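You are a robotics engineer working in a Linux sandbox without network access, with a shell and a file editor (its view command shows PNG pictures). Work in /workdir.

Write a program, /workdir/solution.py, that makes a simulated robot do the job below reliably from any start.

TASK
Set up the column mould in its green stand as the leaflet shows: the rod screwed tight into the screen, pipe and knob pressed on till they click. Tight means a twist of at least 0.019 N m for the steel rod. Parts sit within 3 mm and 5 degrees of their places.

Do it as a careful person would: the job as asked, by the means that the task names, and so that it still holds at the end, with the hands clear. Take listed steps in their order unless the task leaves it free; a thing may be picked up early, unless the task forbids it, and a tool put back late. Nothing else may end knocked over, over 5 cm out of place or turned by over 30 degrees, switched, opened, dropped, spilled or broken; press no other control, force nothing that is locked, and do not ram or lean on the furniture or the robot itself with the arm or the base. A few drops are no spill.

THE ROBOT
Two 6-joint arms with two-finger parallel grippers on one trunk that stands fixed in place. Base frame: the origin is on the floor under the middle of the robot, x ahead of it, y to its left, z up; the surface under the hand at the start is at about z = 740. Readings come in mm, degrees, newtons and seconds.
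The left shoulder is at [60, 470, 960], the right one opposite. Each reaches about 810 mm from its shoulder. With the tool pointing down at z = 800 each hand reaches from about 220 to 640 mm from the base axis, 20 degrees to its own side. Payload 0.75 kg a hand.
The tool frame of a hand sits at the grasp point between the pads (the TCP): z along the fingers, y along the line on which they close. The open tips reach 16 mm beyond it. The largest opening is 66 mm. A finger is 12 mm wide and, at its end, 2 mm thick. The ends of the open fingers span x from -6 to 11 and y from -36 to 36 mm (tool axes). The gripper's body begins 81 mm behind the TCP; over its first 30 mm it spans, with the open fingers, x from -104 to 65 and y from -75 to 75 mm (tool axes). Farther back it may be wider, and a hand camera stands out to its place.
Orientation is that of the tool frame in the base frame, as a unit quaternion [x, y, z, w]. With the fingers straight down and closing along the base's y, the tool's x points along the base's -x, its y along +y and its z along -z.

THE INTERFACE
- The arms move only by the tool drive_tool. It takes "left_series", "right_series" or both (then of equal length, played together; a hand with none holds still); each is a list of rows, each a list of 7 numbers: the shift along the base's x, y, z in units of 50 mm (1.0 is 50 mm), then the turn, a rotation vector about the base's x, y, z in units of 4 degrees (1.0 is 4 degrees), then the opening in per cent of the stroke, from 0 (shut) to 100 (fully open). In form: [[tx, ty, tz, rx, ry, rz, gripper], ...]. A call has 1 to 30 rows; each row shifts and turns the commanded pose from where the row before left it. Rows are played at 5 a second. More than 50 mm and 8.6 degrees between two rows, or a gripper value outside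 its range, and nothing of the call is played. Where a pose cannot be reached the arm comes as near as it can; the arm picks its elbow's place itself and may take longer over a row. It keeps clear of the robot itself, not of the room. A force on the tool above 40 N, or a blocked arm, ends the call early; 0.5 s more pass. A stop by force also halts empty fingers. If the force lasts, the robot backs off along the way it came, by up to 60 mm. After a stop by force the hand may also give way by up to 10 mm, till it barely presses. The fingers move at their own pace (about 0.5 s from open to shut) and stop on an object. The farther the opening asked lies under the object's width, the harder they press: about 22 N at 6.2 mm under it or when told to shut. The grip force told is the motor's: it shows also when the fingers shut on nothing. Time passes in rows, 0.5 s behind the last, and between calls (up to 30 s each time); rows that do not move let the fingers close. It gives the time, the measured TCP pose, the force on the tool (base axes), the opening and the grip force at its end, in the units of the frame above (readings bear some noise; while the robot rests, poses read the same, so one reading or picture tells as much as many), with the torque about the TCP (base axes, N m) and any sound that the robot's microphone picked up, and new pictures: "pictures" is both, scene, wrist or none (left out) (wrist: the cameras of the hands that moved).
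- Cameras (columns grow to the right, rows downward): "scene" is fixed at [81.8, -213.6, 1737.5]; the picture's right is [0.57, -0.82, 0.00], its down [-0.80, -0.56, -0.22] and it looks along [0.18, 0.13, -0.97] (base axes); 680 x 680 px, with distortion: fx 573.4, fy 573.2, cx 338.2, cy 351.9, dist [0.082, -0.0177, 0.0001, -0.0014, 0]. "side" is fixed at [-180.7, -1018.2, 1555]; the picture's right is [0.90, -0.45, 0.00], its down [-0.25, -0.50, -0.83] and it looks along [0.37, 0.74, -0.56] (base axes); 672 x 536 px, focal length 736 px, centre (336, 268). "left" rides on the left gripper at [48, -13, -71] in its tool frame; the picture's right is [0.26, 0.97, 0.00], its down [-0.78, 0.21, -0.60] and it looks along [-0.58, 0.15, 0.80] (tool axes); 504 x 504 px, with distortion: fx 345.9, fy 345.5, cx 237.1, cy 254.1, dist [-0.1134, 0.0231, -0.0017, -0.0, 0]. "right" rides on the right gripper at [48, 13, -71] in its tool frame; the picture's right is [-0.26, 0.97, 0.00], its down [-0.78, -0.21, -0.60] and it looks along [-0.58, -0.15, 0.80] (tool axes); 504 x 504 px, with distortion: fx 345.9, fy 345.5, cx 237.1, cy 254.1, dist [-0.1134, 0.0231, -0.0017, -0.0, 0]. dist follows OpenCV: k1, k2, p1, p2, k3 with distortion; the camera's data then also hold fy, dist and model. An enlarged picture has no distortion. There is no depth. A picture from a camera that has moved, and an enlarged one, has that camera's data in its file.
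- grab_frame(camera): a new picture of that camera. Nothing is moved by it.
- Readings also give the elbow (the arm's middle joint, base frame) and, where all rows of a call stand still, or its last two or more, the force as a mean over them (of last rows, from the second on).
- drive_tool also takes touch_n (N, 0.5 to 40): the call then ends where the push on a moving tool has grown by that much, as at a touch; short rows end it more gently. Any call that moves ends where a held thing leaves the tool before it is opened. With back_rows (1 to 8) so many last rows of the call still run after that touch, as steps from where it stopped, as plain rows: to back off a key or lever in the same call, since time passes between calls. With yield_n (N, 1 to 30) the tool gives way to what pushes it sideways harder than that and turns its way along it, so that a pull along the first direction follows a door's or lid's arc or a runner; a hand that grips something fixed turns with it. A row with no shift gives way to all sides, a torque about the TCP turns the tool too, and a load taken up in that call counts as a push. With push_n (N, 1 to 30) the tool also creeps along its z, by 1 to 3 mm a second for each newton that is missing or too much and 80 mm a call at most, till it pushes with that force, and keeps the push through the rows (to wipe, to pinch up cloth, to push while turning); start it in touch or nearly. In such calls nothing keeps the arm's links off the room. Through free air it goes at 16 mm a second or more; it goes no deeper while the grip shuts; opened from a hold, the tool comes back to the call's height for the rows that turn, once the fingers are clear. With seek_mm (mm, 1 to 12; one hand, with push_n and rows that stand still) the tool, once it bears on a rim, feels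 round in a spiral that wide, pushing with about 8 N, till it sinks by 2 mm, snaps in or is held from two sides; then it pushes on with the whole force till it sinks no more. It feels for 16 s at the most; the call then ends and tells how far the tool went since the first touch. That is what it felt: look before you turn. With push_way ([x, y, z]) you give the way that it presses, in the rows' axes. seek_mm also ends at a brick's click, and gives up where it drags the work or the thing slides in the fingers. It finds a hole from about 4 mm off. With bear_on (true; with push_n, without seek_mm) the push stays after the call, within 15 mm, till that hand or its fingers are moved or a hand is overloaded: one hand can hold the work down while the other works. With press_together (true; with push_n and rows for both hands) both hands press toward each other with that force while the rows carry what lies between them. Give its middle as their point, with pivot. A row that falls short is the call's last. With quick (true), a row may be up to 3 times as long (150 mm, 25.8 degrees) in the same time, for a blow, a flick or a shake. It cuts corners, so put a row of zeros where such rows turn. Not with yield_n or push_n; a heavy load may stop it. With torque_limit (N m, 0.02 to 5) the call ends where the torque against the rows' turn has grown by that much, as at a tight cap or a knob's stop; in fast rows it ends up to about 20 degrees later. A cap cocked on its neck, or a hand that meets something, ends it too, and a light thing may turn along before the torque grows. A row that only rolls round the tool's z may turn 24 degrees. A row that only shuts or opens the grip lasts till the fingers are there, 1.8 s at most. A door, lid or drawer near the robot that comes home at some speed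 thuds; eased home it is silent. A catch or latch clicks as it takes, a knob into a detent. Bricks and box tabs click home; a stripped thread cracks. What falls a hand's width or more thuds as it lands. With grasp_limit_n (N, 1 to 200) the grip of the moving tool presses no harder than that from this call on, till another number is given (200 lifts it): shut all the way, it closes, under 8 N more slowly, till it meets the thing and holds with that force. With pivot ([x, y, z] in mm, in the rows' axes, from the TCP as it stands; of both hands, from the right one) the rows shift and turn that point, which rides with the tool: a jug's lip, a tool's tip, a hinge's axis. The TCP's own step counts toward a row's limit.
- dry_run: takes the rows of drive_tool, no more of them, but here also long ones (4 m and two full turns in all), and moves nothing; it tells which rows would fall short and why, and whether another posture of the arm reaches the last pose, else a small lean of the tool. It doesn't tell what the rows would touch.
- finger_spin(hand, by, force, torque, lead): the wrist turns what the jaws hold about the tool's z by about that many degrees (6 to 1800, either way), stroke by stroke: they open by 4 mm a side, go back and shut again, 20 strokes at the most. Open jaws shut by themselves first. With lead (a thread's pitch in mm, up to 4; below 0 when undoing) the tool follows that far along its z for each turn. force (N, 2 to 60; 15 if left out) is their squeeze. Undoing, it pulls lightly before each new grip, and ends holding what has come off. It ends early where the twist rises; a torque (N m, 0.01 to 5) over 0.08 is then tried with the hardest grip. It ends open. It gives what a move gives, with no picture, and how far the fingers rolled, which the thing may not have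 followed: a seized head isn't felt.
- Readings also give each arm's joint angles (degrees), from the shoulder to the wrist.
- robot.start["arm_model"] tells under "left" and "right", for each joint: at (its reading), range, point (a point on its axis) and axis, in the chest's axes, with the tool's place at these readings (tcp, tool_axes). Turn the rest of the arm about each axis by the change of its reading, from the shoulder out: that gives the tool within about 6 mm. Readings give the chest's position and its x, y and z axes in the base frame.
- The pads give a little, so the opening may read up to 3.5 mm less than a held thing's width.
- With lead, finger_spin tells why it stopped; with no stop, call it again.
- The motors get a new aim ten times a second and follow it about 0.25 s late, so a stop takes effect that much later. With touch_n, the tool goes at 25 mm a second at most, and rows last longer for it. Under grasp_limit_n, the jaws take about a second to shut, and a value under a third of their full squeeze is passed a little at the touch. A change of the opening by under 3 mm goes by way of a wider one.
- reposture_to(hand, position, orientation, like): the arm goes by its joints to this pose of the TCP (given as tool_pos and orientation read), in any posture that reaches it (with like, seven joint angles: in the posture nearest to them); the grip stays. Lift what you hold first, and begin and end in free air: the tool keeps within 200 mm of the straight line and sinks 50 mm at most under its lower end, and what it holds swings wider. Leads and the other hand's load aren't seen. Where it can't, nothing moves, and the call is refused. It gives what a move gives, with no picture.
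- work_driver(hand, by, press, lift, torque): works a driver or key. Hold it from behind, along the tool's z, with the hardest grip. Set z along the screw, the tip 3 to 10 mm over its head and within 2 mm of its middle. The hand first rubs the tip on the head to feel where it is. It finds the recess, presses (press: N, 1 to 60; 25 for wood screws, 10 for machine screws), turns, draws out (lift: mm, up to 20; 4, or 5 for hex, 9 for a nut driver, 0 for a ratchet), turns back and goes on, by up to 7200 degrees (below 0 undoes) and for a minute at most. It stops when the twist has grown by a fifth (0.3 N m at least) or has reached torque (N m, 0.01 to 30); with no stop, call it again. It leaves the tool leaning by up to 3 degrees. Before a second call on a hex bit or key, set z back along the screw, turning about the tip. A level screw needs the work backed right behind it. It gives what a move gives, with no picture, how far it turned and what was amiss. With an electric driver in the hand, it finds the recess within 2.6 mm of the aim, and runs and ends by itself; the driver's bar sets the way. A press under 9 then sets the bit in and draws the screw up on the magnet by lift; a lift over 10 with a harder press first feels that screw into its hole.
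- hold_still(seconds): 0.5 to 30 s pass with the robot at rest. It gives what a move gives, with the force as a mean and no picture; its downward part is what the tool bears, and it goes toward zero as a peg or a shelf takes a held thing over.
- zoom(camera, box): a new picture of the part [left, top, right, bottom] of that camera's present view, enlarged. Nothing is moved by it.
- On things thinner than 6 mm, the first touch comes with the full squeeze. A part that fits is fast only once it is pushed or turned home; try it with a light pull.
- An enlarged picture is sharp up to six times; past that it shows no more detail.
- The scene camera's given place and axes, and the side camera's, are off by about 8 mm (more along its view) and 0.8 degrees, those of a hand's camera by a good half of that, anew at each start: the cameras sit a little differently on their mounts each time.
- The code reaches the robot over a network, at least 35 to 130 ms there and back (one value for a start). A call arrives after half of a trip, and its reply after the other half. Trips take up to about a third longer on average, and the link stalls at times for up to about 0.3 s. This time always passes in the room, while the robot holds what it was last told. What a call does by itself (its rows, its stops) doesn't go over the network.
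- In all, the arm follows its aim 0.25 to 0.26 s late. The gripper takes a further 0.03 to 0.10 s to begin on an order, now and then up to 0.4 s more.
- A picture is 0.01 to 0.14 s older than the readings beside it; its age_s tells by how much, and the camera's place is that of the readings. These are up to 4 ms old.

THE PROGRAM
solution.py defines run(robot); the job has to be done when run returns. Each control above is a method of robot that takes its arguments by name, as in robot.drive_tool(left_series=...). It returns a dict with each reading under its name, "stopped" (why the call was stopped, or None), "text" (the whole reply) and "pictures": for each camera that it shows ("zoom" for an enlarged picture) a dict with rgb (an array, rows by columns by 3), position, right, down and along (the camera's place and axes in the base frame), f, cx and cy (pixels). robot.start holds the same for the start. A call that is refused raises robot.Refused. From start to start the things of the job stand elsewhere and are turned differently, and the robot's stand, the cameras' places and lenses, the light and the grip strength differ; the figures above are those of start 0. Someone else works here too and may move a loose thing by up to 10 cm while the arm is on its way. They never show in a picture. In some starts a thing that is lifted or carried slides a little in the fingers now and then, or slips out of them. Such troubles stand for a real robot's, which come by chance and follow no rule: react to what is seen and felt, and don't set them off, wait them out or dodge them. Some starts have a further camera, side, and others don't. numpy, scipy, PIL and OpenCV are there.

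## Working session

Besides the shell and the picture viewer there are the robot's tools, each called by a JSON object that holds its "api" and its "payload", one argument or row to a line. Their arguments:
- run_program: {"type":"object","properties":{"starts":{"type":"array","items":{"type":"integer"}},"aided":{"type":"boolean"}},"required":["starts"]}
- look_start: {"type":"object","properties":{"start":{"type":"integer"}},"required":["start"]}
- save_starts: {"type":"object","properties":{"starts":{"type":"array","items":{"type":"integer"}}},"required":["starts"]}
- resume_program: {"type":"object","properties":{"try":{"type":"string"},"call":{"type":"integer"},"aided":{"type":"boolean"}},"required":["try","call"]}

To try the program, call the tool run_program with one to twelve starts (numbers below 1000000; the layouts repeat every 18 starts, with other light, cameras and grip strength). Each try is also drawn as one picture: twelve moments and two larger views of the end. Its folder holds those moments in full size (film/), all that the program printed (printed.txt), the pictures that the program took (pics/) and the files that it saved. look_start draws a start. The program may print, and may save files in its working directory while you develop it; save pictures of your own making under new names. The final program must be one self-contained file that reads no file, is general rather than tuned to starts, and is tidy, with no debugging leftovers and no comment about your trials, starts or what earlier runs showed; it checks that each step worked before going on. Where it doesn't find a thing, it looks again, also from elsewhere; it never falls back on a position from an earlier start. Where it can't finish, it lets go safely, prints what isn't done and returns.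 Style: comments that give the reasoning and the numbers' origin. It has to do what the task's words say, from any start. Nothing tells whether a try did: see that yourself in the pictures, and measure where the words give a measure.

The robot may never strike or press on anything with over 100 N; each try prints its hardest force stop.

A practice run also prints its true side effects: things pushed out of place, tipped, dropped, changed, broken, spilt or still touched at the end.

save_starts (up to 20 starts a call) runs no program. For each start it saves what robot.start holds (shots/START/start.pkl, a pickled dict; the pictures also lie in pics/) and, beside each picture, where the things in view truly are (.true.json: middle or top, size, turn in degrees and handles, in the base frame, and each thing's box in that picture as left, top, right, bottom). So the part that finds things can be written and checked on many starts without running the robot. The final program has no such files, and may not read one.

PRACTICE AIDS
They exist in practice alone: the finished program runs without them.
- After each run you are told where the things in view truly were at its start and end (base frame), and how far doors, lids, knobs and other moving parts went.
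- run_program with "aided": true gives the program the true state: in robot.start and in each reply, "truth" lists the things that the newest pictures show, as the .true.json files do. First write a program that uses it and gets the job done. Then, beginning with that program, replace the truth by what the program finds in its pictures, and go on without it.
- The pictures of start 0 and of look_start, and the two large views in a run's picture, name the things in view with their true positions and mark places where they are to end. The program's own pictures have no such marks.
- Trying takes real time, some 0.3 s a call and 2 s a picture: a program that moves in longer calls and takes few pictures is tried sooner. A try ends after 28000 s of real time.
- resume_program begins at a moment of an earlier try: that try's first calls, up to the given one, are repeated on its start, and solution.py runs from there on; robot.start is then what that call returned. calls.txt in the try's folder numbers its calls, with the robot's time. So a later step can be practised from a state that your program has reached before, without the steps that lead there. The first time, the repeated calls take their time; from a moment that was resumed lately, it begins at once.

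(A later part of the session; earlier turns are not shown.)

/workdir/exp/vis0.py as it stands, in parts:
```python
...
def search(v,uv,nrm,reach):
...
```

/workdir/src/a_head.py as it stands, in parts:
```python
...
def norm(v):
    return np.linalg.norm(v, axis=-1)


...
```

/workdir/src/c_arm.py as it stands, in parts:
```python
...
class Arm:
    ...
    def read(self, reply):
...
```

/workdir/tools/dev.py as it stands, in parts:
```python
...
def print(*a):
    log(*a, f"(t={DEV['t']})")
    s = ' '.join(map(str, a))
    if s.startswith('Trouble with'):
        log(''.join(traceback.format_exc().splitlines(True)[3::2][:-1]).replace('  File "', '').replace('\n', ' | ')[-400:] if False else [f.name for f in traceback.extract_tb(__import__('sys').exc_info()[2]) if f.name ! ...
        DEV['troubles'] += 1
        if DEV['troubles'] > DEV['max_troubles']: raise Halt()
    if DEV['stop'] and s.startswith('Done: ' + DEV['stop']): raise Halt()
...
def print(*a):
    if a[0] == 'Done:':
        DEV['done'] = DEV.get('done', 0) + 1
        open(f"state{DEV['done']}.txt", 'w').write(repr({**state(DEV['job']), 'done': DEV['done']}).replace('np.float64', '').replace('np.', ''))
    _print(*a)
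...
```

View /workdir/tmp/a.png

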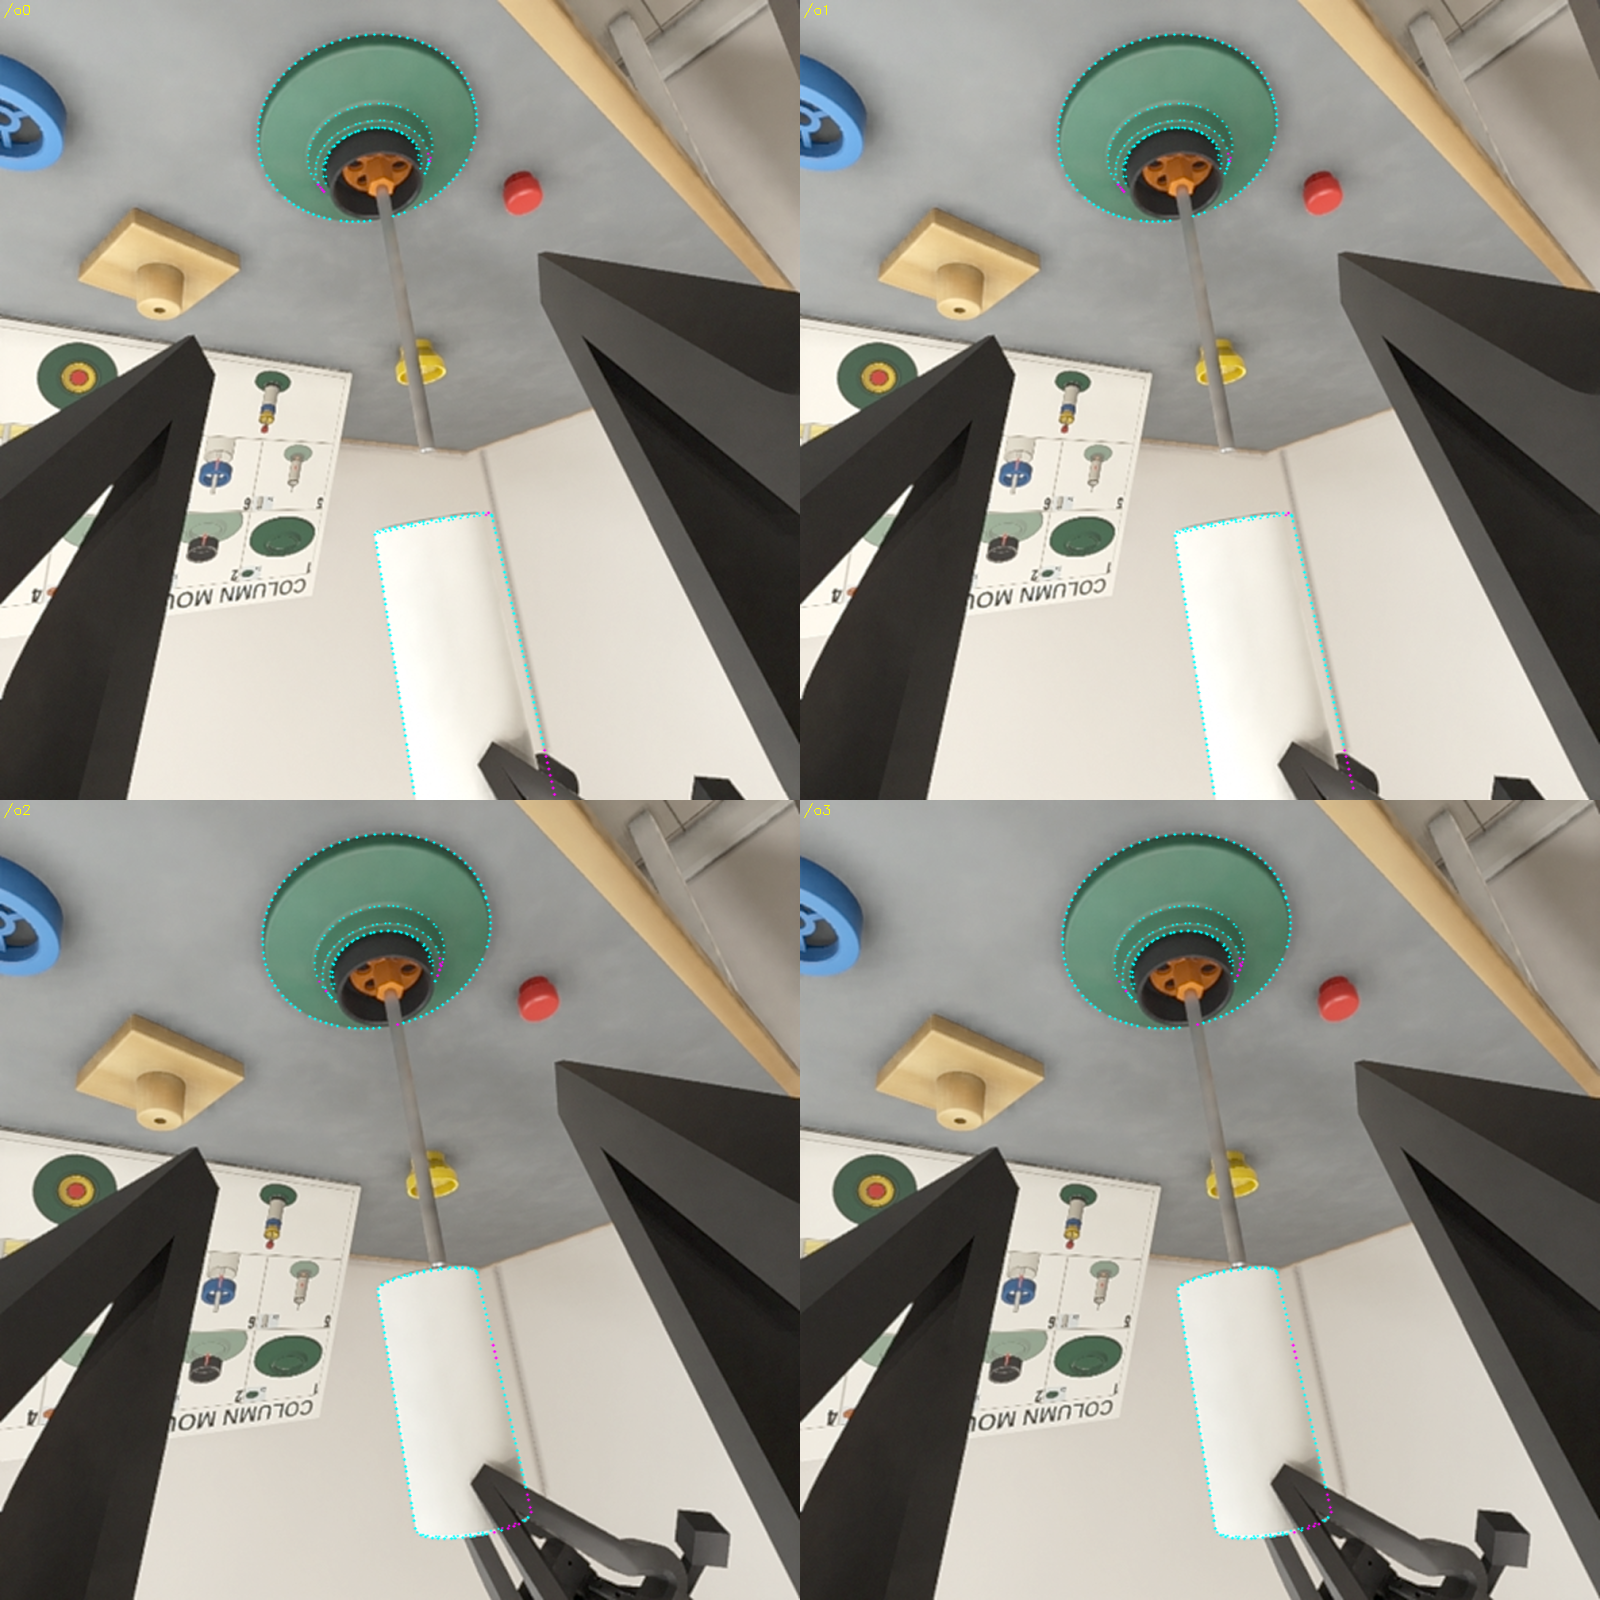

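```bash
cd /workdir && cat > exp/drag.py <<'EOF'
import re,sys,glob,numpy as np
num=lambda s: np.array(s.replace(',',' ').split(),float)
for d in sorted(sum((glob.glob(f'runs/{a}_*') for a in sys.argv[1:]),[])):
    L=open(d+'/out.txt').read().split('\n'); out=[]; top=(0,'')
    for i,l in enumerate(L):
        m=re.search(r' F \[([^\]]*)\]',l)
        if m and np.linalg.norm(num(m[1]))>top[0] and 'grip' not in L[i-1]: top=(np.linalg.norm(num(m[1])),re.sub(' +',' ',l)[:60])
        if 'feed stand' in l:
            for x in L[i+1:i+9]:
                if '. move' in x:
                    out.append(re.sub(' +',' ',x).replace('. move','')+f" |F|={np.linalg.norm(num(re.search(r' F .([^]]*)',x)[1])):.0f}"); break
    print(d[5:].ljust(12),' | '.join(out), f'   MAX other {top[0]:.0f}',top[1] if top[0]>28 else '')
EOF
python3 exp/drag.py 047 048 049 | cut -c1-250; for s in 82 83; do sed -n 1,75p runs/050_start$s/calls.txt | sed 's/drive_tool/d/; s/ s / /' | tr '\n' ';'; echo; done
```

```text
047_start3   [37]  right [313.3 -36.6 773.5] err [3.9 5. 0.8] 2.0 F [ 13.3 17.9 -13.4] |F|=26    MAX other 29 [428] . move left [ 333.7 -69.4 1076.9] err [ 1.1 -1.9 -6.3]
047_start37  [78]  left [278.1 -40.9 774.7] err [15.5 0.9 2.8] 1.2 F [ 13.4 -13.3 -11.6] |F|=22    MAX other 24 
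047_start38  [71]  right [377.4 -66.6 773.6] err [ 7.9 -0.9 -0.1] 1.0 F [ 15.5 12. -12.7] |F|=23    MAX other 27 
047_start39  [75]  right [269.8 -48.3 773.3] err [5.1 3.7 0.8] 1.9 F [ 12.4 14.9 -12.2] |F|=23    MAX other 29 [460] . move left [ 299.7 -67.9 1081.3] err [-0.1 -2.9 -2.5]
047_start40  [79]  left [351.1 -92.6 773.3] err [18.5 11. 4.7] 2.3 F [-2.2 28.3 4. ] |F|=29    MAX other 32 [195] . move right [ 563.6 -144.2 956.4] err [ 1.5 0.4 -0.3]
047_start41  [72]  right [319.7 -35.3 772.7] err [5.8 1.4 1.5] 1.5 F [ 13.1 16.2 -13.9] |F|=25    MAX other 28 [431] . move left [ 354.7 -39.6 1081.1] err [ 2.5 -0.7 -2.4]
047_start42  [56]  right [383.4 -77.8 770. ] err [ 7.5 -1. 3.4] 1.5 F [ 14.4 10.8 -10.8] |F|=21    MAX other 32 [403] . move left [ 405.9 -97.1 1073.8] err [ 0.7 -3. -8.9] 
047_start44      MAX other 23 
047_start45  [73]  right [335.7 -33.1 772.9] err [14.8 -0.9 1.4] 1.9 F [16.1 12.1 -9.3] |F|=22    MAX other 29 [189] . move right [ 599.6 -271.9 952.1] err [ 2.3 0.9 -3. ]
047_start46  [76]  left [334.4 -56.2 770.4] err [ 8.8 8.2 -0.9] 0.3 F [-9.3 29.1 10.7] |F|=32    MAX other 25 
047_start48  [39]  right [288.4 -18.6 777.6] err [10.6 -1.2 3.1] 1.2 F [ 11. 12.2 -14.9] |F|=22    MAX other 22 
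047_start50  [42]  right [282.5 -14.7 782.5] err [0.3 0.1 0.1] 0.0 F [-2.1 -2.8 -0.1] |F|=4    MAX other 29 [466] . move left [ 331.1 -40.2 1098.8] err [ -0.1 -1.6 -10.
048_start39  [78]  right [268.7 -51.7 773.2] err [3.8 0.6 1.3] 1.8 F [ 11. 14.5 -14.8] |F|=23    MAX other 30 [425] . move left [ 297.9 -73.6 1102.1] err [-1.1 -5. -5.5] 
048_start48  [39]  right [287. -21.2 775. ] err [11. -2.8 1.6] 1.1 F [ 12.6 13.5 -14.5] |F|=23    MAX other 24 
048_start51  [37]  right [250.8 -35.1 773.8] err [7.5 2.5 3.6] 1.4 F [ 12.7 17.1 -11.3] |F|=24    MAX other 25 
048_start52  [37]  right [251.1 -33. 776.4] err [7.1 2.2 1.4] 1.6 F [ 12.3 16.4 -12.4] |F|=24    MAX other 24 
048_start53  [74]  left [274.6 -42.6 772.3] err [ 7.9 9.4 -0.8] 2.0 F [-5.1 32.3 7.9] |F|=34    MAX other 27 
048_start54  [72]  right [256.9 -35.9 773.7] err [11.4 0.8 1.2] 0.8 F [ 12.7 14.9 -10. ] |F|=22    MAX other 27 
048_start55  [81]  left [281.8 -33.8 772.9] err [16.7 4.6 1.5] 1.2 F [ 15.6 -13.8 -10.4] |F|=23    MAX other 24 
048_start56  [74]  right [379.2 -74. 773.8] err [ 5.4 -2.5 0. ] 1.2 F [ 16. 11.7 -14.1] |F|=24    MAX other 29 [128] . move left [644.1 44.6 799.5] err [-0.8 4.5 -4.9] 0.6
048_start57  [38]  right [314.9 -49.2 773.6] err [-0.2 3.2 1.2] 1.7 F [ 13.1 17. -13.8] |F|=26    MAX other 31 [440] . move left [ 332.8 -78.5 1080.6] err [-0.3 -2.1 -3.6]
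048_start58  [78]  left [359.6 -92.6 774.2] err [26.3 14. 5.3] 2.6 F [ 1.1 28.1 7.3] |F|=29    MAX other 33 [201] . move right [ 563.8 -143.8 954.3] err [ 1.9 0.8 -2.7]
048_start59  [75]  right [324.2 -28. 777. ] err [9.8 3.9 6.2] 1.4 F [ 13.9 14.6 -10.7] |F|=23    MAX other 27 
048_start60  [76]  right [383. -72.1 771.7] err [11.7 2.8 4.7] 1.3 F [ 14. 11.8 -13.5] |F|=23    MAX other 28 [423] . move left [ 402.5 -89.6 1075.5] err [ 1.7 -2.7 -7. ]
049_start61  [39]  left [270.3 20. 774.7] err [11.3 4.1 0.3] 0.9 F [ 14.8 -13.6 -6.7] |F|=21 | [97]  left [275.4 -30.9 775.5] err [3.5 7.7 0.2] 1.1 F [-8.3 27. 4. ] |F|=29    MAX other 23 
049_start62      MAX other 23 
049_start63  [73]  right [330.1 -32.9 771.6] err [12.7 -5.1 0.9] 1.0 F [15.5 10.4 -9.4] |F|=21    MAX other 29 [187] . n rod miss [0.5 0.2] h 179.9 push -9.8 F [27.4 7.7 3
049_start64  [73]  left [306.7 -85.4 774.1] err [ 9.4 12.8 0.3] 1.8 F [-7.4 38.3 10.3] |F|=40    MAX other 32 [50] . n cup miss [0.3 0.6] h -3.1 push 19.2 F [-13.7 -3.6 2
049_start65  [70]  left [281.1 -65.6 773.1] err [14.4 12.7 1.3] 1.9 F [-4.6 32. 11.2] |F|=34    MAX other 27 
049_start66  [40]  right [282.6 -13.6 774.3] err [ 9.7 -2.7 0.8] 1.4 F [ 11.9 13.8 -14.1] |F|=23    MAX other 26 
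049_start67  [38]  right [280.1 -31.3 774.5] err [10.8 -0.6 -0.2] 1.1 F [ 15.8 14.5 -11.2] |F|=24    MAX other 28 
049_start68  [39]  right [277.2 -18.7 777.3] err [8.7 1.6 3.2] 1.4 F [ 12.3 15. -13. ] |F|=23    MAX other 27 
049_start69  [39]  right [248.8 -40.7 772.3] err [ 5.4 -0.4 1.6] 0.9 F [ 11.7 15.9 -14.6] |F|=25    MAX other 25 
049_start70  [36]  right [251.2 -34.2 774.7] err [9.6 1.8 0.5] 1.4 F [ 14. 15.4 -10.7] |F|=23    MAX other 24 
049_start71  [75]  left [277.1 -41.7 772.5] err [ 7.3 10.7 -1. ] 1.5 F [-6.7 30.7 6.4] |F|=32    MAX other 27 
049_start72  [90]  left [280.5 -36.3 768.6] err [42.8 42.9 -0.3] 1.6 F [-0.4 27.5 8.6] |F|=29    MAX other 29 [90] . move left [280.5 -36.3 768.6] err [42.8 42.9 -0.3] 1.
1 1.9 d;2 3.9 d;3 4.9 d;4 5.9 d;5 7.9 d;6 9.9 d;7 10.9 d;8 10.9 grab_frame;9 14.7 grab_frame;10 15.1 grab_frame;11 16.9 d;12 18.9 d;13 20.9 d;14 21.9 d;15 21.9 grab_frame;16 25.6 zoom;17 27.1 d;18 29.0 d;19 31.0 d;20 32.0 d;21 32.1 grab_frame;22 35.5 grab_frame;23 40.7 d;24 42.7 d;25 44.7 d;26 45.8 d;27 45.9 grab_frame;28 48.6 zoom;29 50.8 d;30 50.9 zoom;31 52.4 d;32 53.2 d;33 54.0 d;34 54.8 d;35 55.5 d;36 56.3 d;37 57.7 d;38 59.3 d;39 59.4 zoom;40 65.5 d;41 68.7 d;42 71.9 d;43 73.7 d;44 73.8 zoom;45 75.1 d;46 76.1 d;47 77.0 d;48 78.0 d;49 79.0 d;50 81.0 d;51 82.8 d;52 85.2 d;53 88.4 d;54 89.4 d;55 91.1 d;56 93.0 d;57 95.0 d;58 96.0 d;59 96.0 grab_frame;60 98.2 zoom;61 100.3 d;62 100.3 zoom;63 102.3 d;64 103.0 d;65 103.8 d;66 104.6 d;67 105.4 d;68 106.7 d;69 113.4 d;70 117.4 d;71 118.4 d;72 119.8 d;73 121.5 d;74 123.3 d;75 125.3 d;
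1 2.1 d;2 4.1 d;3 5.0 d;4 6.1 d;5 8.0 d;6 10.0 d;7 11.0 d;8 11.0 grab_frame;9 14.4 grab_frame;10 14.9 grab_frame;11 17.5 d;12 19.5 d;13 21.4 d;14 22.4 d;15 22.4 grab_frame;16 22.9 zoom;17 25.3 d;18 27.3 d;19 29.2 d;20 30.2 d;21 30.2 grab_frame;22 33.5 grab_frame;23 38.2 d;24 40.2 d;25 42.1 d;26 43.1 d;27 43.2 grab_frame;28 43.6 zoom;29 45.4 d;30 45.5 zoom;31 47.2 d;32 47.9 d;33 48.7 d;34 49.6 d;35 50.4 d;36 51.4 d;37 52.1 d;38 52.9 d;39 54.2 d;40 55.8 d;41 55.9 zoom;42 62.0 d;43 64.0 d;44 65.9 d;45 67.1 d;46 67.1 zoom;47 68.7 d;48 69.6 d;49 70.6 d;50 71.4 d;51 72.1 d;52 73.1 d;53 74.4 d;54 76.3 d;55 78.4 d;56 80.4 d;57 81.3 d;58 83.4 d;59 85.4 d;60 87.3 d;61 88.3 d;62 88.3 grab_frame;63 89.2 zoom;64 91.2 d;65 91.2 zoom;66 93.6 d;67 94.3 d;68 95.1 d;69 96.1 d;70 96.8 d;71 97.6 d;72 98.3 d;73 99.7 d;74 101.0 d;75 102.0 d;
```

```bash
cd /workdir && ls && wc -l src/*.py && cat build.sh && cat tools/sub.py && diff <(cat src/[a-z]_*.py) old/final1.py && echo same
```

```text
__pycache__
build.sh
exp
old
pics
pics.sh
runs
shots
show.sh
solution.py
src
start0
sum.sh
tmp
tools
  144 src/a_head.py
  242 src/b_vision.py
  357 src/c_arm.py
   95 src/d_find.py
  342 src/e_work.py
  429 src/f_job.py
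 1609 total
#!/bin/bash
# usage: ./build.sh ["python lines"] ; env RESUME=runs/x/stateN.txt
cat src/[a-z]_*.py | sed 's/^    while steps and job.failures/    del steps[:DEV["done"]]\n&/' > solution.py
cat tools/dev.py >> solution.py
[ -n "$RESUME" ] && echo "DEV['resume'] = $(cat $RESUME)" >> solution.py && grep -o "'calls': [0-9]*" $RESUME
echo "$1" >> solution.py
python3 -m py_compile solution.py
def sub(path, old, new, count=1):
    path={'a':'src/a_head.py','b':'src/b_vision.py','c':'src/c_arm.py','d':'src/d_find.py','e':'src/e_work.py','f':'src/f_job.py','dev':'tools/dev.py'}.get(path,path)
    s=open(path).read()
    assert old in s, (path, old)
    open(path,'w').write(s.replace(old,new,count))
def between(path, a, b, new):
    path={'a':'src/a_head.py','b':'src/b_vision.py','c':'src/c_arm.py','d':'src/d_find.py','e':'src/e_work.py','f':'src/f_job.py','dev':'tools/dev.py'}.get(path,path)
    s=open(path).read(); i=s.index(a); j=s.index(b,i+1) if b else len(s)
    open(path,'w').write(s[:i]+new+s[j:])
same
```

```bash
cd /workdir && cat src/a_head.py src/c_arm.py
```

```text
"""Sets up the column mould in its stand: cup, screen, rod, pipe, guide, collar and knob, as in the leaflet.

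The fixed camera gives a map that is good to a centimetre or two. The fits leave 0.3 mm of play, and
the hands are read some millimetres and degrees off. So a held part and the place where it goes are
measured together in one picture of a hand camera, by laying the edges of their models on it; the
hand then only has to make a short step. Lengths are in mm and angles in degrees throughout.
"""
import re
from dataclasses import dataclass
from itertools import product

import cv2
import numpy as np
from scipy.spatial.transform import Rotation

TABLE = 740.0
UP = np.array([0.0, 0.0, 1.0])

# Every part is a solid of revolution. These are the half sections as (radius, height over the
# foot) in mm, counter-clockwise, measured on enlarged pictures of the kit.
SECTIONS = {
    "stand": [[(0, 0), (69.3, 0), (70, 0.7), (70, 6.8), (69.4, 8), (68, 9.1), (40, 15), (36, 23.6),
               (35.2, 24), (31.5, 24), (30, 22.5), (30, 14), (0, 14)]],
    "cup": [[(0, 0), (28.3, 0), (29.3, 1), (29.3, 26), (27.5, 26), (26.3, 24.8), (26.3, 4), (0, 4)]],
    "screen": [[(0, 0), (22.25, 0), (22.25, 4), (7.9, 4), (7.9, 22), (3.4, 22), (3.4, 8), (0, 8)]],
    "rod": [[(0, 0), (2.1, 0), (3, 1.5), (3, 5), (4, 5), (4, 173.9), (2.9, 175), (0, 175)]],
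    "pipe": [[(23, 0), (25, 0), (26, 1), (26, 109), (25, 110), (23, 110)]],
    "guide": [[(27.5, 0), (29.3, 0), (29.3, 19.9), (29, 20.6), (28.2, 20.9), (20.9, 20.9), (19.9, 19.9),
               (19.9, 10), (26.3, 10), (26.3, 1.2)],
              [(5.9, 10), (8.5, 10), (8.5, 12.9), (4.75, 12.9), (4.75, 11.2)]],
    "collar": [[(16.5, 0), (19.6, 0), (19.6, 10), (29.5, 26.4), (29.5, 39.5), (26.9, 39.5), (26.9, 26.4),
                (16.5, 10)]],
    "knob": [[(0, 0), (11, 0), (11, 8), (14, 9), (14, 18.2), (13.5, 20.1), (12.1, 21.5), (10.2, 22), (0, 22)]],
    "holder": [[(4.55, 16), (18, 16), (16.2, 46.3), (15.6, 47.5), (14.5, 48), (4.55, 48)]],
}
SECTIONS = {name: [np.array(s, float) for s in loops] for name, loops in SECTIONS.items()}
# The leaflet's order, with the height of each part's foot in the finished mould.
SEATS = {"stand": 0, "cup": 14, "screen": 18, "rod": 35, "pipe": 18, "guide": 118, "collar": 131, "knob": 198}
ORDER = list(SEATS)
# The mould as far as it is built is a solid of revolution too. In finding it, cup, screen and rod
# only count as hiding other edges: their play would pass for a tilt.
STAGES = {"mould to " + last: [(name, loop + (0, SEATS[name])) for name in ORDER[:i + 1] for loop in SECTIONS[name]]
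          for i, last in enumerate(ORDER)}
EDGED = SECTIONS | {stage: [loop for name, loop in loops if name not in ("cup", "screen", "rod")]
                    for stage, loops in STAGES.items()}
SECTIONS |= {stage: [loop for _, loop in loops] for stage, loops in STAGES.items()}
RADIUS = {name: np.vstack(loops)[:, 0].max() for name, loops in SECTIONS.items()}
HEIGHT = {name: np.vstack(loops)[:, 1].max() for name, loops in SECTIONS.items()}


class Trouble(Exception):
    """A step did not work."""


# ---------------------------------------------------------------- geometry

def unit(v):
    v = np.asarray(v, float)
    return v / np.maximum(np.linalg.norm(v, axis=-1, keepdims=True), 1e-12)


def norm(v):
    return np.linalg.norm(v, axis=-1)


def turn(degrees):
    """Rotation matrix of a rotation vector."""
    return Rotation.from_rotvec(degrees, degrees=True).as_matrix()


def turn_of(matrix):
    """Rotation vector of a rotation matrix."""
    return Rotation.from_matrix(matrix).as_rotvec(degrees=True)


def angle(a, b):
    return np.degrees(np.arctan2(norm(np.cross(a, b)), np.dot(a, b)))


def swing(a, b):
    """The least rotation that takes direction a to direction b."""
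    return turn(unit(np.cross(a, b)) * angle(a, b))


def basis(axis):
    """Rows: two directions across the axis, then the axis."""
    u = unit(np.cross([0, 1, 0] if abs(axis[1]) < 0.9 else [1, 0, 0], axis))
    return np.array([u, np.cross(axis, u), axis])


def heading(v):
    return np.degrees(np.arctan2(v[1], v[0]))


def level(degrees):
    """The level direction with that heading."""
    return np.array([np.cos(np.radians(degrees)), np.sin(np.radians(degrees)), 0.0])


def downward(yaw, lean=0.0):
    """Tool axes with the fingers down, leaning so that they point toward the heading yaw."""
    return turn(UP * yaw) @ turn([0, -lean, 0]) @ np.diag([-1.0, 1.0, -1.0])


@dataclass(frozen=True, eq=False)
class Body:
    """A part with the middle of its foot and the direction of its axis."""
    name: str
    foot: np.ndarray
    axis: np.ndarray

    def at(self, height):
        return self.foot + height * self.axis

    def moved(self, shift, rotation=np.eye(3)):
        return Body(self.name, rotation @ self.foot + shift, rotation @ self.axis)

    def turned(self, degrees, point):
        rotation = turn(degrees)
        return self.moved(point - rotation @ point, rotation)

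    def surface(self, margin=0.0):
        """Points on a cylinder round the part."""
        ring = np.array([level(a) for a in range(0, 360, 20)]) @ basis(self.axis) * (RADIUS[self.name] + margin)
        return np.vstack([ring + self.at(h) for h in np.linspace(0, HEIGHT[self.name], 4)])

    def motions(self, points, height):
        """How points of the part move for a mm of each shift, and a degree of each tilt about that height."""
        axes = basis(self.axis)
        return [*axes, *(np.radians(np.cross(a, points - self.at(height))) for a in axes[:2])]

    def offset(self, point):
        """A point's vector from the axis, and its height over the foot."""
        height = (point - self.foot) @ self.axis
        return point - self.at(height), height

    def takes(self, body, below, aside, tilt):
        """Whether another body's foot is below that height, within so many mm and degrees of the axis."""
        off, height = self.offset(body.foot)
        return height < below and norm(off) < aside and angle(body.axis, self.axis) < tilt

    def seat(self, name):
        """A part as it is to sit in this mould."""
        return Body(name, self.at(SEATS[name]), self.axis)

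# ---------------------------------------------------------------- the arms

# A hand camera's nominal place and axes in the right tool's frame (the left is its mirror image).
CAMERA_PLACE = np.array([48.05, 12.83, -70.83])
CAMERA_AXES = np.array([[-0.2562, 0.9666, 0.0004], [-0.7758, -0.2054, -0.5966], [-0.5766, -0.1531, 0.8026]])
# The three straight edges that outline a finger in that camera: (x, distance outward from the pad, z).
FINGER_EDGES = np.array([[(8.40, 3.42, 14), (17.51, 21.83, -30)],
                         [(-0.5, 0, 16.42), (6.5, 0, 16.66)],
                         [(-2.74, 0.22, 14), (-21.96, 5.52, -40)]])
# A box round a finger, likewise: corners at the tip, then at the root.
FINGER_HULL = np.array([[(8, 0, 16.6), (8, 2.5, 16.6), (-2, 2.5, 16.6), (-2, 0, 16.6)],
                        [(23.7, 7.5, -60), (23.7, 34.4, -60), (-29, 34.4, -60), (-29, 7.5, -60)]])
# Balls (x, y, z, radius) round a finger, and round the rail, camera, camera housing and motor.
FINGER_BALLS = np.array([(3, 3, 8, 8), (2, 10, -20, 17), (0, 17, -55, 26.0)])
HAND_BALLS = np.array([(0, 50, -108, 30), (0, -50, -108, 30), (48, 13, -76, 20), (-76, 0, -108, 32),
                       (-35, 0, -112, 30), (0, 0, -112, 34), (0, 0, -150, 42.0)])
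FINGERTIPS = np.array([3.0, 0.0, 16.6])  # the point between them, in the tool frame
STROKE = 66.0                            # the largest opening
LINK, HAND = 303.0, 200.0                # upper arm or forearm, and wrist to TCP, from the arm model
JOINTS = [0, 1, 3, 4, 5, 6]              # the third of the seven readings is a dummy
SHOULDER = 1                             # the joint that lifts the upper arm
# Measured by creeping each joint to and fro: how far (degrees) its aim must lead it before
# friction gives way, and its motor's torque (N m) for each degree of lead.
PLAY = np.array([0.13, 1.0, 0.22, 0.1, 0.14, 0.12])
STIFFNESS = np.array([4.0, 2.3, 10.0, 1.2, 2.8, 0.6])
# What may be added (mm) to a small step's command to make up for friction.
ALLOWANCES = np.random.default_rng(0).normal(size=(20000, 3)) * np.linspace(0, 1, 20000)[:, None] * [3, 3, 5]


class Arm:
    """One arm with its camera.

    The hand truly lies some millimetres and degrees from where it is read. So whatever it works on
    is measured with its own camera, and its tilt is corrected by things that stand upright.
    """

    def __init__(self, robot, side, sounds):
        self.robot, self.side, self.sounds = robot, side, sounds
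        start = robot.start
        model, chest = start["arm_model"][side], np.array(start["chest position"])
        self.zero = np.array(model["at"])[JOINTS]
        self.pivots = np.array(model["point"])[JOINTS] + chest
        self.hinges = unit(np.array(model["axis"])[JOINTS])
        self.zero_pos = np.array(model["tcp"]) + chest
        self.zero_rot = Rotation.from_matrix(np.transpose(model["tool_axes"])).as_matrix()
        self.shoulder = self.pivots[SHOULDER]
        self.skew = np.eye(3)  # turns the tool's axes as read into the true ones
        self.read(start)
        self.aim = self.q      # the commanded pose, as joint angles
        self.load = None       # the held part, in the tool frame
        self.grip = STROKE
        self.sign = 1 if side == "right" else -1
        mirror = np.diag([1, self.sign, 1])
        self.camera_place = mirror @ CAMERA_PLACE
        self.camera_axes = np.diag([self.sign, 1, 1]) @ Rotation.from_matrix(CAMERA_AXES).as_matrix() @ mirror

    def call(self, control, **arguments):
        """Calls one of the robot's controls, and notes the clicks that it heard meanwhile."""
        reply = getattr(self.robot, control)(**arguments)
        self.sounds.extend(re.findall("snap|pop", "".join(re.findall("heard.*", reply["text"]))))
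        return reply

    def read(self, reply):
        self.reply = reply
        self.pos = np.array(reply[self.side + "_tool_pos"], float)
        self.rot = self.skew @ Rotation.from_quat(reply[self.side + "_orientation"]).as_matrix()
        self.width = reply[self.side + "_width"]
        self.q = self.solve(self.pos, self.rot, np.array(reply[self.side + "_joint angles"])[JOINTS])
        # The force reading stands for the first three motors' torques (as if it acted at the wrist),
        # the torque reading for the last three. That tells how far each motor's aim leads its joint.
        jacobian = self.jacobian([0, 0, -HAND])
        self.lead = -np.r_[reply[self.side + "_ft_force"] @ np.degrees(jacobian[:3, :3]) / 1000,
                           reply[self.side + "_torque"] @ self.skew.T @ jacobian[3:, 3:]] / STIFFNESS

    def sag(self):
        """How far each joint hangs off its aim without that showing as a force."""
        return self.toward(*self.forward(self.aim - self.lead)[:2], self.q, damping=0.01)

    def forward(self, q):
        """Tool position, axes and Jacobian (mm and degrees for each degree) at joint angles q."""
        rot, shift, hinges, pivots = np.eye(3), np.zeros(3), [], []
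        for hinge, pivot, step in zip(self.hinges, self.pivots, turn(self.hinges * (q - self.zero)[:, None])):
            hinges.append(rot @ hinge)
            pivots.append(rot @ pivot + shift)
            shift = shift + rot @ (pivot - step @ pivot)
            rot = rot @ step
        pos = rot @ self.zero_pos + shift
        jacobian = np.c_[np.radians(np.cross(hinges, pos - np.array(pivots))), hinges @ self.skew.T].T
        return pos, self.skew @ rot @ self.zero_rot, jacobian

    def jacobian(self, point):
        """The present Jacobian of a point that rides with the tool."""
        jacobian = self.forward(self.q)[2]
        jacobian[:3] += np.radians(np.cross(jacobian[3:].T, self.rot @ point)).T
        return jacobian

    def push(self):
        """The least force (N) with which the tool presses down: the shoulder's, less its friction."""
        return 1000 * (STIFFNESS * (self.lead - PLAY))[SHOULDER] / norm((self.pos - self.shoulder)[:2])

    def toward(self, pos, rot, q, damping=0.001):
        """The joints' step from q toward a pose. The damping keeps it small where the wrist is straight."""
        p, r, jacobian = self.forward(q)
        error = np.r_[pos - p, turn_of(rot @ r.T)]
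        return np.linalg.solve(jacobian.T @ jacobian + damping * np.eye(6), jacobian.T @ error)

    def solve(self, pos, rot, q):
        """The joint angles near q that give a pose."""
        for _ in range(30):
            step = self.toward(pos, rot, q)
            if np.abs(step).max() < 0.0005:
                break
            q = q + step * min(1, 15 / np.abs(step).max())
        return q

    def drive(self, aims, most_turn=8.4):
        """Plays a list of joint aims as rows; a leap is split to keep within a row's 50 mm and 8.6 degrees."""
        rows = []
        pos, rot, _ = self.forward(self.aim)
        for aim in aims:
            p, r, _ = self.forward(aim)
            shift, spin = p - pos, self.skew.T @ turn_of(r @ rot.T)
            count = int(max(norm(shift) / 48, norm(spin) / most_turn)) + 1
            row = [*(shift / 50 / count), *(spin / 4 / count), np.clip(100 * self.grip / STROKE, 0, 100)]
            rows += [[float(v) for v in row]] * count
            pos, rot = p, r
        self.aim = aims[-1]
        for i in range(0, len(rows), 30):
            self.read(self.call("drive_tool", **{self.side + "_series": rows[i:i + 30]}))
            if self.reply["stopped"]:
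                self.aim = self.q
                raise Trouble(self.reply["stopped"])
        if "out of reach" in self.reply["text"]:  # the commanded pose then stays where the arm got to
            self.aim = self.q

    def unwind(self):
        """Takes the present pose anew if the forearm has rolled over on the way past a straight wrist."""
        if abs(self.q[3]) > 90:
            like = [*self.reply[self.side + "_joint angles"][:4], 0, 90, 0]
            self.read(self.call("reposture_to", hand=self.side, position=self.reply[self.side + "_tool_pos"],
                                orientation=self.reply[self.side + "_orientation"], like=like))
            self.aim = self.q

    def follow(self, poses, pace=25.0):
        """Goes straight from pose to pose at pace mm a row, each joint's aim leading it by its play."""
        q, lead, sag, aims = self.q, self.lead, self.sag(), []
        for (start, start_rot), (pos, rot) in zip([(self.pos, self.rot)] + poses, poses):
            shift, spin = pos - start, turn_of(rot @ start_rot.T)
            count = int(max(norm(shift) / pace, norm(spin) / 7)) + 1
            for share in np.arange(1, count + 1) / count:
                last, q = q, self.solve(start + share * shift, turn(share * spin) @ start_rot, q)
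                lead = np.clip(lead + 4 * PLAY * (q - last), -PLAY, PLAY)
                aims.append(q + sag + lead)
        self.drive(aims + aims[-1:])

    def move(self, pos, rot=None, pace=25.0):
        self.follow([(pos, self.rot if rot is None else rot)], pace)

    def links(self, pos, rot):
        """Where elbow and wrist are at a tool pose."""
        wrist = pos - HAND * rot[:, 2]
        way, span = unit(wrist - self.shoulder), norm(wrist - self.shoulder)
        rise = np.sqrt(max(LINK ** 2 - span ** 2 / 4, 0))
        return (self.shoulder + wrist) / 2 + rise * unit(UP - way * way[2]), wrist

    def strain(self, pos, rot):
        """0 for an easy pose, 1 for an awkward one.

        It soars toward a straight elbow or wrist, toward the robot's own deck, and toward the
        shoulder's stop, which keeps the upper arm 9 degrees above level.
        """
        elbow, wrist = self.links(pos, rot)
        span, forearm = norm(wrist - self.shoulder), unit(wrist - elbow)
        bend = np.degrees(np.arcsin(-rot[:, 2] @ unit(UP - forearm * forearm[2])))
        beyond = np.maximum([span - 580, (200 - pos[0]) / 10, 5 * (angle(elbow - self.shoulder, UP) - 77)], 0)
        return max(span - 470, 0) ** 2 / 80 ** 2 + max(25 - bend, 0) ** 3 / 10 ** 3 + beyond.sum()

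    def balls(self, pos, rot, width):
        """Balls (x, y, z, radius) that cover hand, forearm and load at a tool pose."""
        fingers = FINGER_BALLS + [0, width / 2, 0, 0]
        balls = [HAND_BALLS * [1, self.sign, 1, 1], fingers, fingers * [1, -1, 1, 1]]
        if self.load:
            radius, height = RADIUS[self.load.name], HEIGHT[self.load.name]
            balls += [[*self.load.at(h), radius] for h in np.arange(min(radius, height) * 0.7, height, 20)]
        balls = np.vstack(balls)
        balls[:, :3] = balls[:, :3] @ rot.T + pos
        return np.vstack([balls, np.c_[np.linspace(*self.links(pos, rot), 7), np.full(7, 45)]])

    def nudge(self, point, shift):
        """Shifts a point that rides with the tool a little, by the command that friction spoils least.

        The commanded axes stay as they are: they would follow late, and by jumps of half a degree.
        """
        lead = np.clip(1.3 * self.lead, -PLAY, PLAY)  # a joint comes to rest a little within its play
        lead = lead + (shift + ALLOWANCES) @ np.linalg.inv(self.jacobian(np.zeros(3)))[:, :3].T
        error = (lead - np.clip(lead, -PLAY, PLAY)) @ self.jacobian(point)[:3].T - shift
        shift = shift + ALLOWANCES[np.argmin((error ** 2 + (0.2 * ALLOWANCES) ** 2) @ [1, 1, 0.25])]
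        pos, rot, _ = self.forward(self.aim)
        path = np.linspace(pos, pos + shift, 2 + int(norm(shift) / 6))[1:]
        self.drive([self.solve(p, rot, self.aim) for p in path])

    def pressing(self, point, force):
        """The lead of the joints' aims that presses a point of the tool down with a force (N)."""
        return np.r_[-force * np.degrees(self.jacobian(point)[2, :3]) / 1000 / STIFFNESS[:3], 0, 0, 0]

    def bear(self, point, force, shift=0.0):
        """Presses harder by that force (N); a shift takes back what the soft joints have let it drift."""
        step = self.pressing(point, force) + self.solve(self.pos + shift, self.rot, self.q) - self.q
        self.drive([self.aim + step / 2, self.aim + step])

    def relax(self):
        """Stops pressing and pulling."""
        self.move(self.pos)

    def feed(self, point, line, height, force=3.0, step=3.0):
        """Lowers a point of the tool along a body's axis; gives its last height over that body's foot.

        It ends at the height asked, at a click, or pressing with that force (N). It goes down by
        step (mm) at a time, and by less while it is off the axis by over a third of that.
        """
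        snaps, lag = self.sounds.count("snap"), 0.0
        miss, now = line.offset(self.pos + self.rot @ point)
        for _ in range(60):
            stalled = lag > 2.5
            if now < height + 0.5 or self.sounds.count("snap") > snaps or self.push() > force + (0 if stalled else 3):
                break
            if stalled:  # take up the play, then press harder by stages: 1.5 N is 2 mm in free air
                ahead = 0
                self.bear(point, max(-self.push(), min(0.5 * self.push(), force - self.push())) + 1.5, -0.6 * miss)
            else:
                ahead = min(step * np.clip((step / 3 / (norm(miss) + 1e-6)) ** 2, 0.2, 1), now - height)
                self.nudge(point, -ahead * line.axis - 0.9 * max(norm(miss) - 0.3, 0) * unit(miss))
            last, (miss, now) = now, line.offset(self.pos + self.rot @ point)
            lag = np.clip(lag + 0.7 * ahead - max(last - now, 0), 0, 4)
        return now

    def screw(self, held, line, degrees, force):
        """Rolls a body (tool frame) clockwise about another's axis, pressing down. Gives the mean twist (N m)."""
        twists = []
        for _ in range(int(degrees / 39)):  # five rows at a time, then drift, tilt and push are partly put right
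            body = self.from_tool(held)
            foot = body.foot - 0.5 * line.offset(body.foot)[0]
            rot = turn(-39 * line.axis) @ turn(0.25 * turn_of(swing(body.axis, line.axis))) @ self.rot
            step = self.solve(foot - rot @ held.foot, rot, self.q) - self.q
            step += self.pressing(held.foot, 0.6 * (force - self.push()))
            self.drive(list(self.aim + np.linspace(0, step, 6)[1:]))
            twists.append(self.reply[self.side + "_torque"][2])
        return np.mean(twists)

    def stir(self, shift, radius):
        """Goes on by a shift, and round that place in a widening spiral."""
        path = [shift * min(i / 2, 1) + level(60 * i) * radius * min(i / 7, 1) for i in range(1, 15)] + [shift]
        self.follow([(self.pos + p, self.rot) for p in path], pace=2)

    def roll_to(self, degrees):
        """Turns the last joint alone, which may go by 24 degrees a row."""
        aims = np.linspace(self.aim, np.r_[self.aim[:5], degrees], 2 + int(abs(degrees - self.aim[5]) / 20))
        self.drive([*aims[1:], aims[-1]], most_turn=24)

    def true_roll(self):
        """Makes the tool roll without wobble.

        The commanded pose is never told, and the record of it is a degree or so askew. In the tool's
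        frame that error stays the same all the way round, while the sag averages out.
        """
        for way in (1, -1):
            errors = []
            for degrees in (-135, -45, 45, 135):
                self.roll_to(way * degrees)
                pos, rot, _ = self.forward(self.aim)
                errors.append(turn_of(rot.T @ self.rot))
            self.aim = self.solve(pos, rot @ turn(np.mean(errors, 0)), self.aim)

    def set_grip(self, width):
        self.grip = width
        self.drive([self.aim] * 3)

    def to_tool(self, body):
        return body.moved(-self.rot.T @ self.pos, self.rot.T)

    def from_tool(self, body):
        return body.moved(self.pos, self.rot)

    def lean(self):
        """How far (degrees) the hand leans when its load is upright."""
        return np.degrees(np.arctan2(-self.load.axis[0], -self.load.axis[2]))

    def depth(self):
        """How far (mm) the fingertips reach down past the top of the load."""
        return HEIGHT[self.load.name] - self.load.offset(FINGERTIPS)[1]

    def holding(self, line, height, rot):
        """The pose, near the axes rot, at which the load stands at a height on a body's axis."""
        rot = swing(rot @ self.load.axis, line.axis) @ rot
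        return line.at(height) - rot @ self.load.foot, rot

    def poise(self, line, height):
        """Brings the load there from above, which leaves the joints' friction as a feed needs it."""
        for rise in (10, 0):
            self.move(*self.holding(line, height + rise, self.rot), pace=12)

    def level_by(self, body):
        """Corrects the tool's tilt by a part that stands upright; gives that part anew."""
        seen, fix = self.to_tool(body), swing(body.axis, UP)
        if norm(turn_of(fix @ self.skew)) < 8:  # a hand is off by up to 6 degrees; beyond, the part leans
            self.skew, self.rot = fix @ self.skew, fix @ self.rot
        return self.from_tool(seen)

    def view(self, picture, pose=None):
        """A hand picture with its calibrated place at a tool pose, blind where the fingers are."""
        view, (pos, rot) = View(picture), pose or (self.pos, self.rot)
        view.pos, view.axes = pos + rot @ self.camera_place, self.camera_axes @ rot.T
        for side in (1, -1):
            slices = (np.linspace(*FINGER_HULL, 8) + [0, self.width / 2, 0]) * [1, side, 1]
            pixels = np.clip(view.project(slices @ rot.T + pos), -2e4, 2e4).astype(np.int32)
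            for i in range(7):
                cv2.fillConvexPoly(view.blind, cv2.convexHull(pixels[i:i + 2].reshape(-1, 2)), 1)
        view.blind = cv2.dilate(view.blind, np.ones((2 * int(view.f[0] / 85) + 1,) * 2, np.uint8))
        return view

    def look(self):
        self.picture = self.call("grab_frame", camera=self.side)["pictures"][self.side]
        return self.view(self.picture)

    def look_closely(self, *bodies):
        """An enlarged picture that frames these parts."""
        wide = self.view(self.picture)
        points = np.vstack([b.surface(margin=6) for b in bodies])
        pixels = np.clip(wide.project(points), 0, wide.size)
        half = np.clip(np.ptp(pixels, axis=0).max() / 2, wide.size[0] / 12, wide.size[0] / 2)
        middle = np.clip((pixels.min(0) + pixels.max(0)) / 2, half, wide.size - half)
        box = [int(v) for v in (*(middle - half), *(middle + half))]
        return self.view(self.call("zoom", camera=self.side, box=box)["pictures"]["zoom"])

    def calibrate(self):
        """Finds how the camera sits on its mount from the outlines of the open fingers. True if it did."""
        view = self.look()
        view.pos, view.axes, view.blind[:] = self.camera_place, self.camera_axes, 0
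        lines = [(edge + [0, self.width / 2, 0]) * [1, side, 1] for edge in FINGER_EDGES for side in (1, -1)]
        points = np.vstack([np.linspace(a, b, 20) for a, b in lines])
        tangents = np.repeat([unit(b - a) for a, b in lines], 20, 0)
        seen = view.shows(view.project(points))
        view.pos = view.pos - view.likely_shifts(points[seen], tangents[seen], 11, 16, count=1)[0]
        twist = np.zeros(3)
        for reach in (10, 6, 3, 2, 2):
            seen = view.shows(view.project(points))
            motions = [*np.eye(3), *(np.radians(np.cross(a, points - view.pos)) for a in np.eye(3))]
            step, match = edge_step(view, points, tangents, seen, motions, reach,
                                    np.repeat([0.02, 0.7], 3), np.r_[0, 0, 0, -twist])
            twist += step[3:]
            view.pos, view.axes = view.pos - step[:3], view.axes @ turn(step[3:])
        if np.mean(match[seen] > ON_EDGE) < 0.75:
            return False
        self.camera_place, self.camera_axes = view.pos, view.axes
        return True
```

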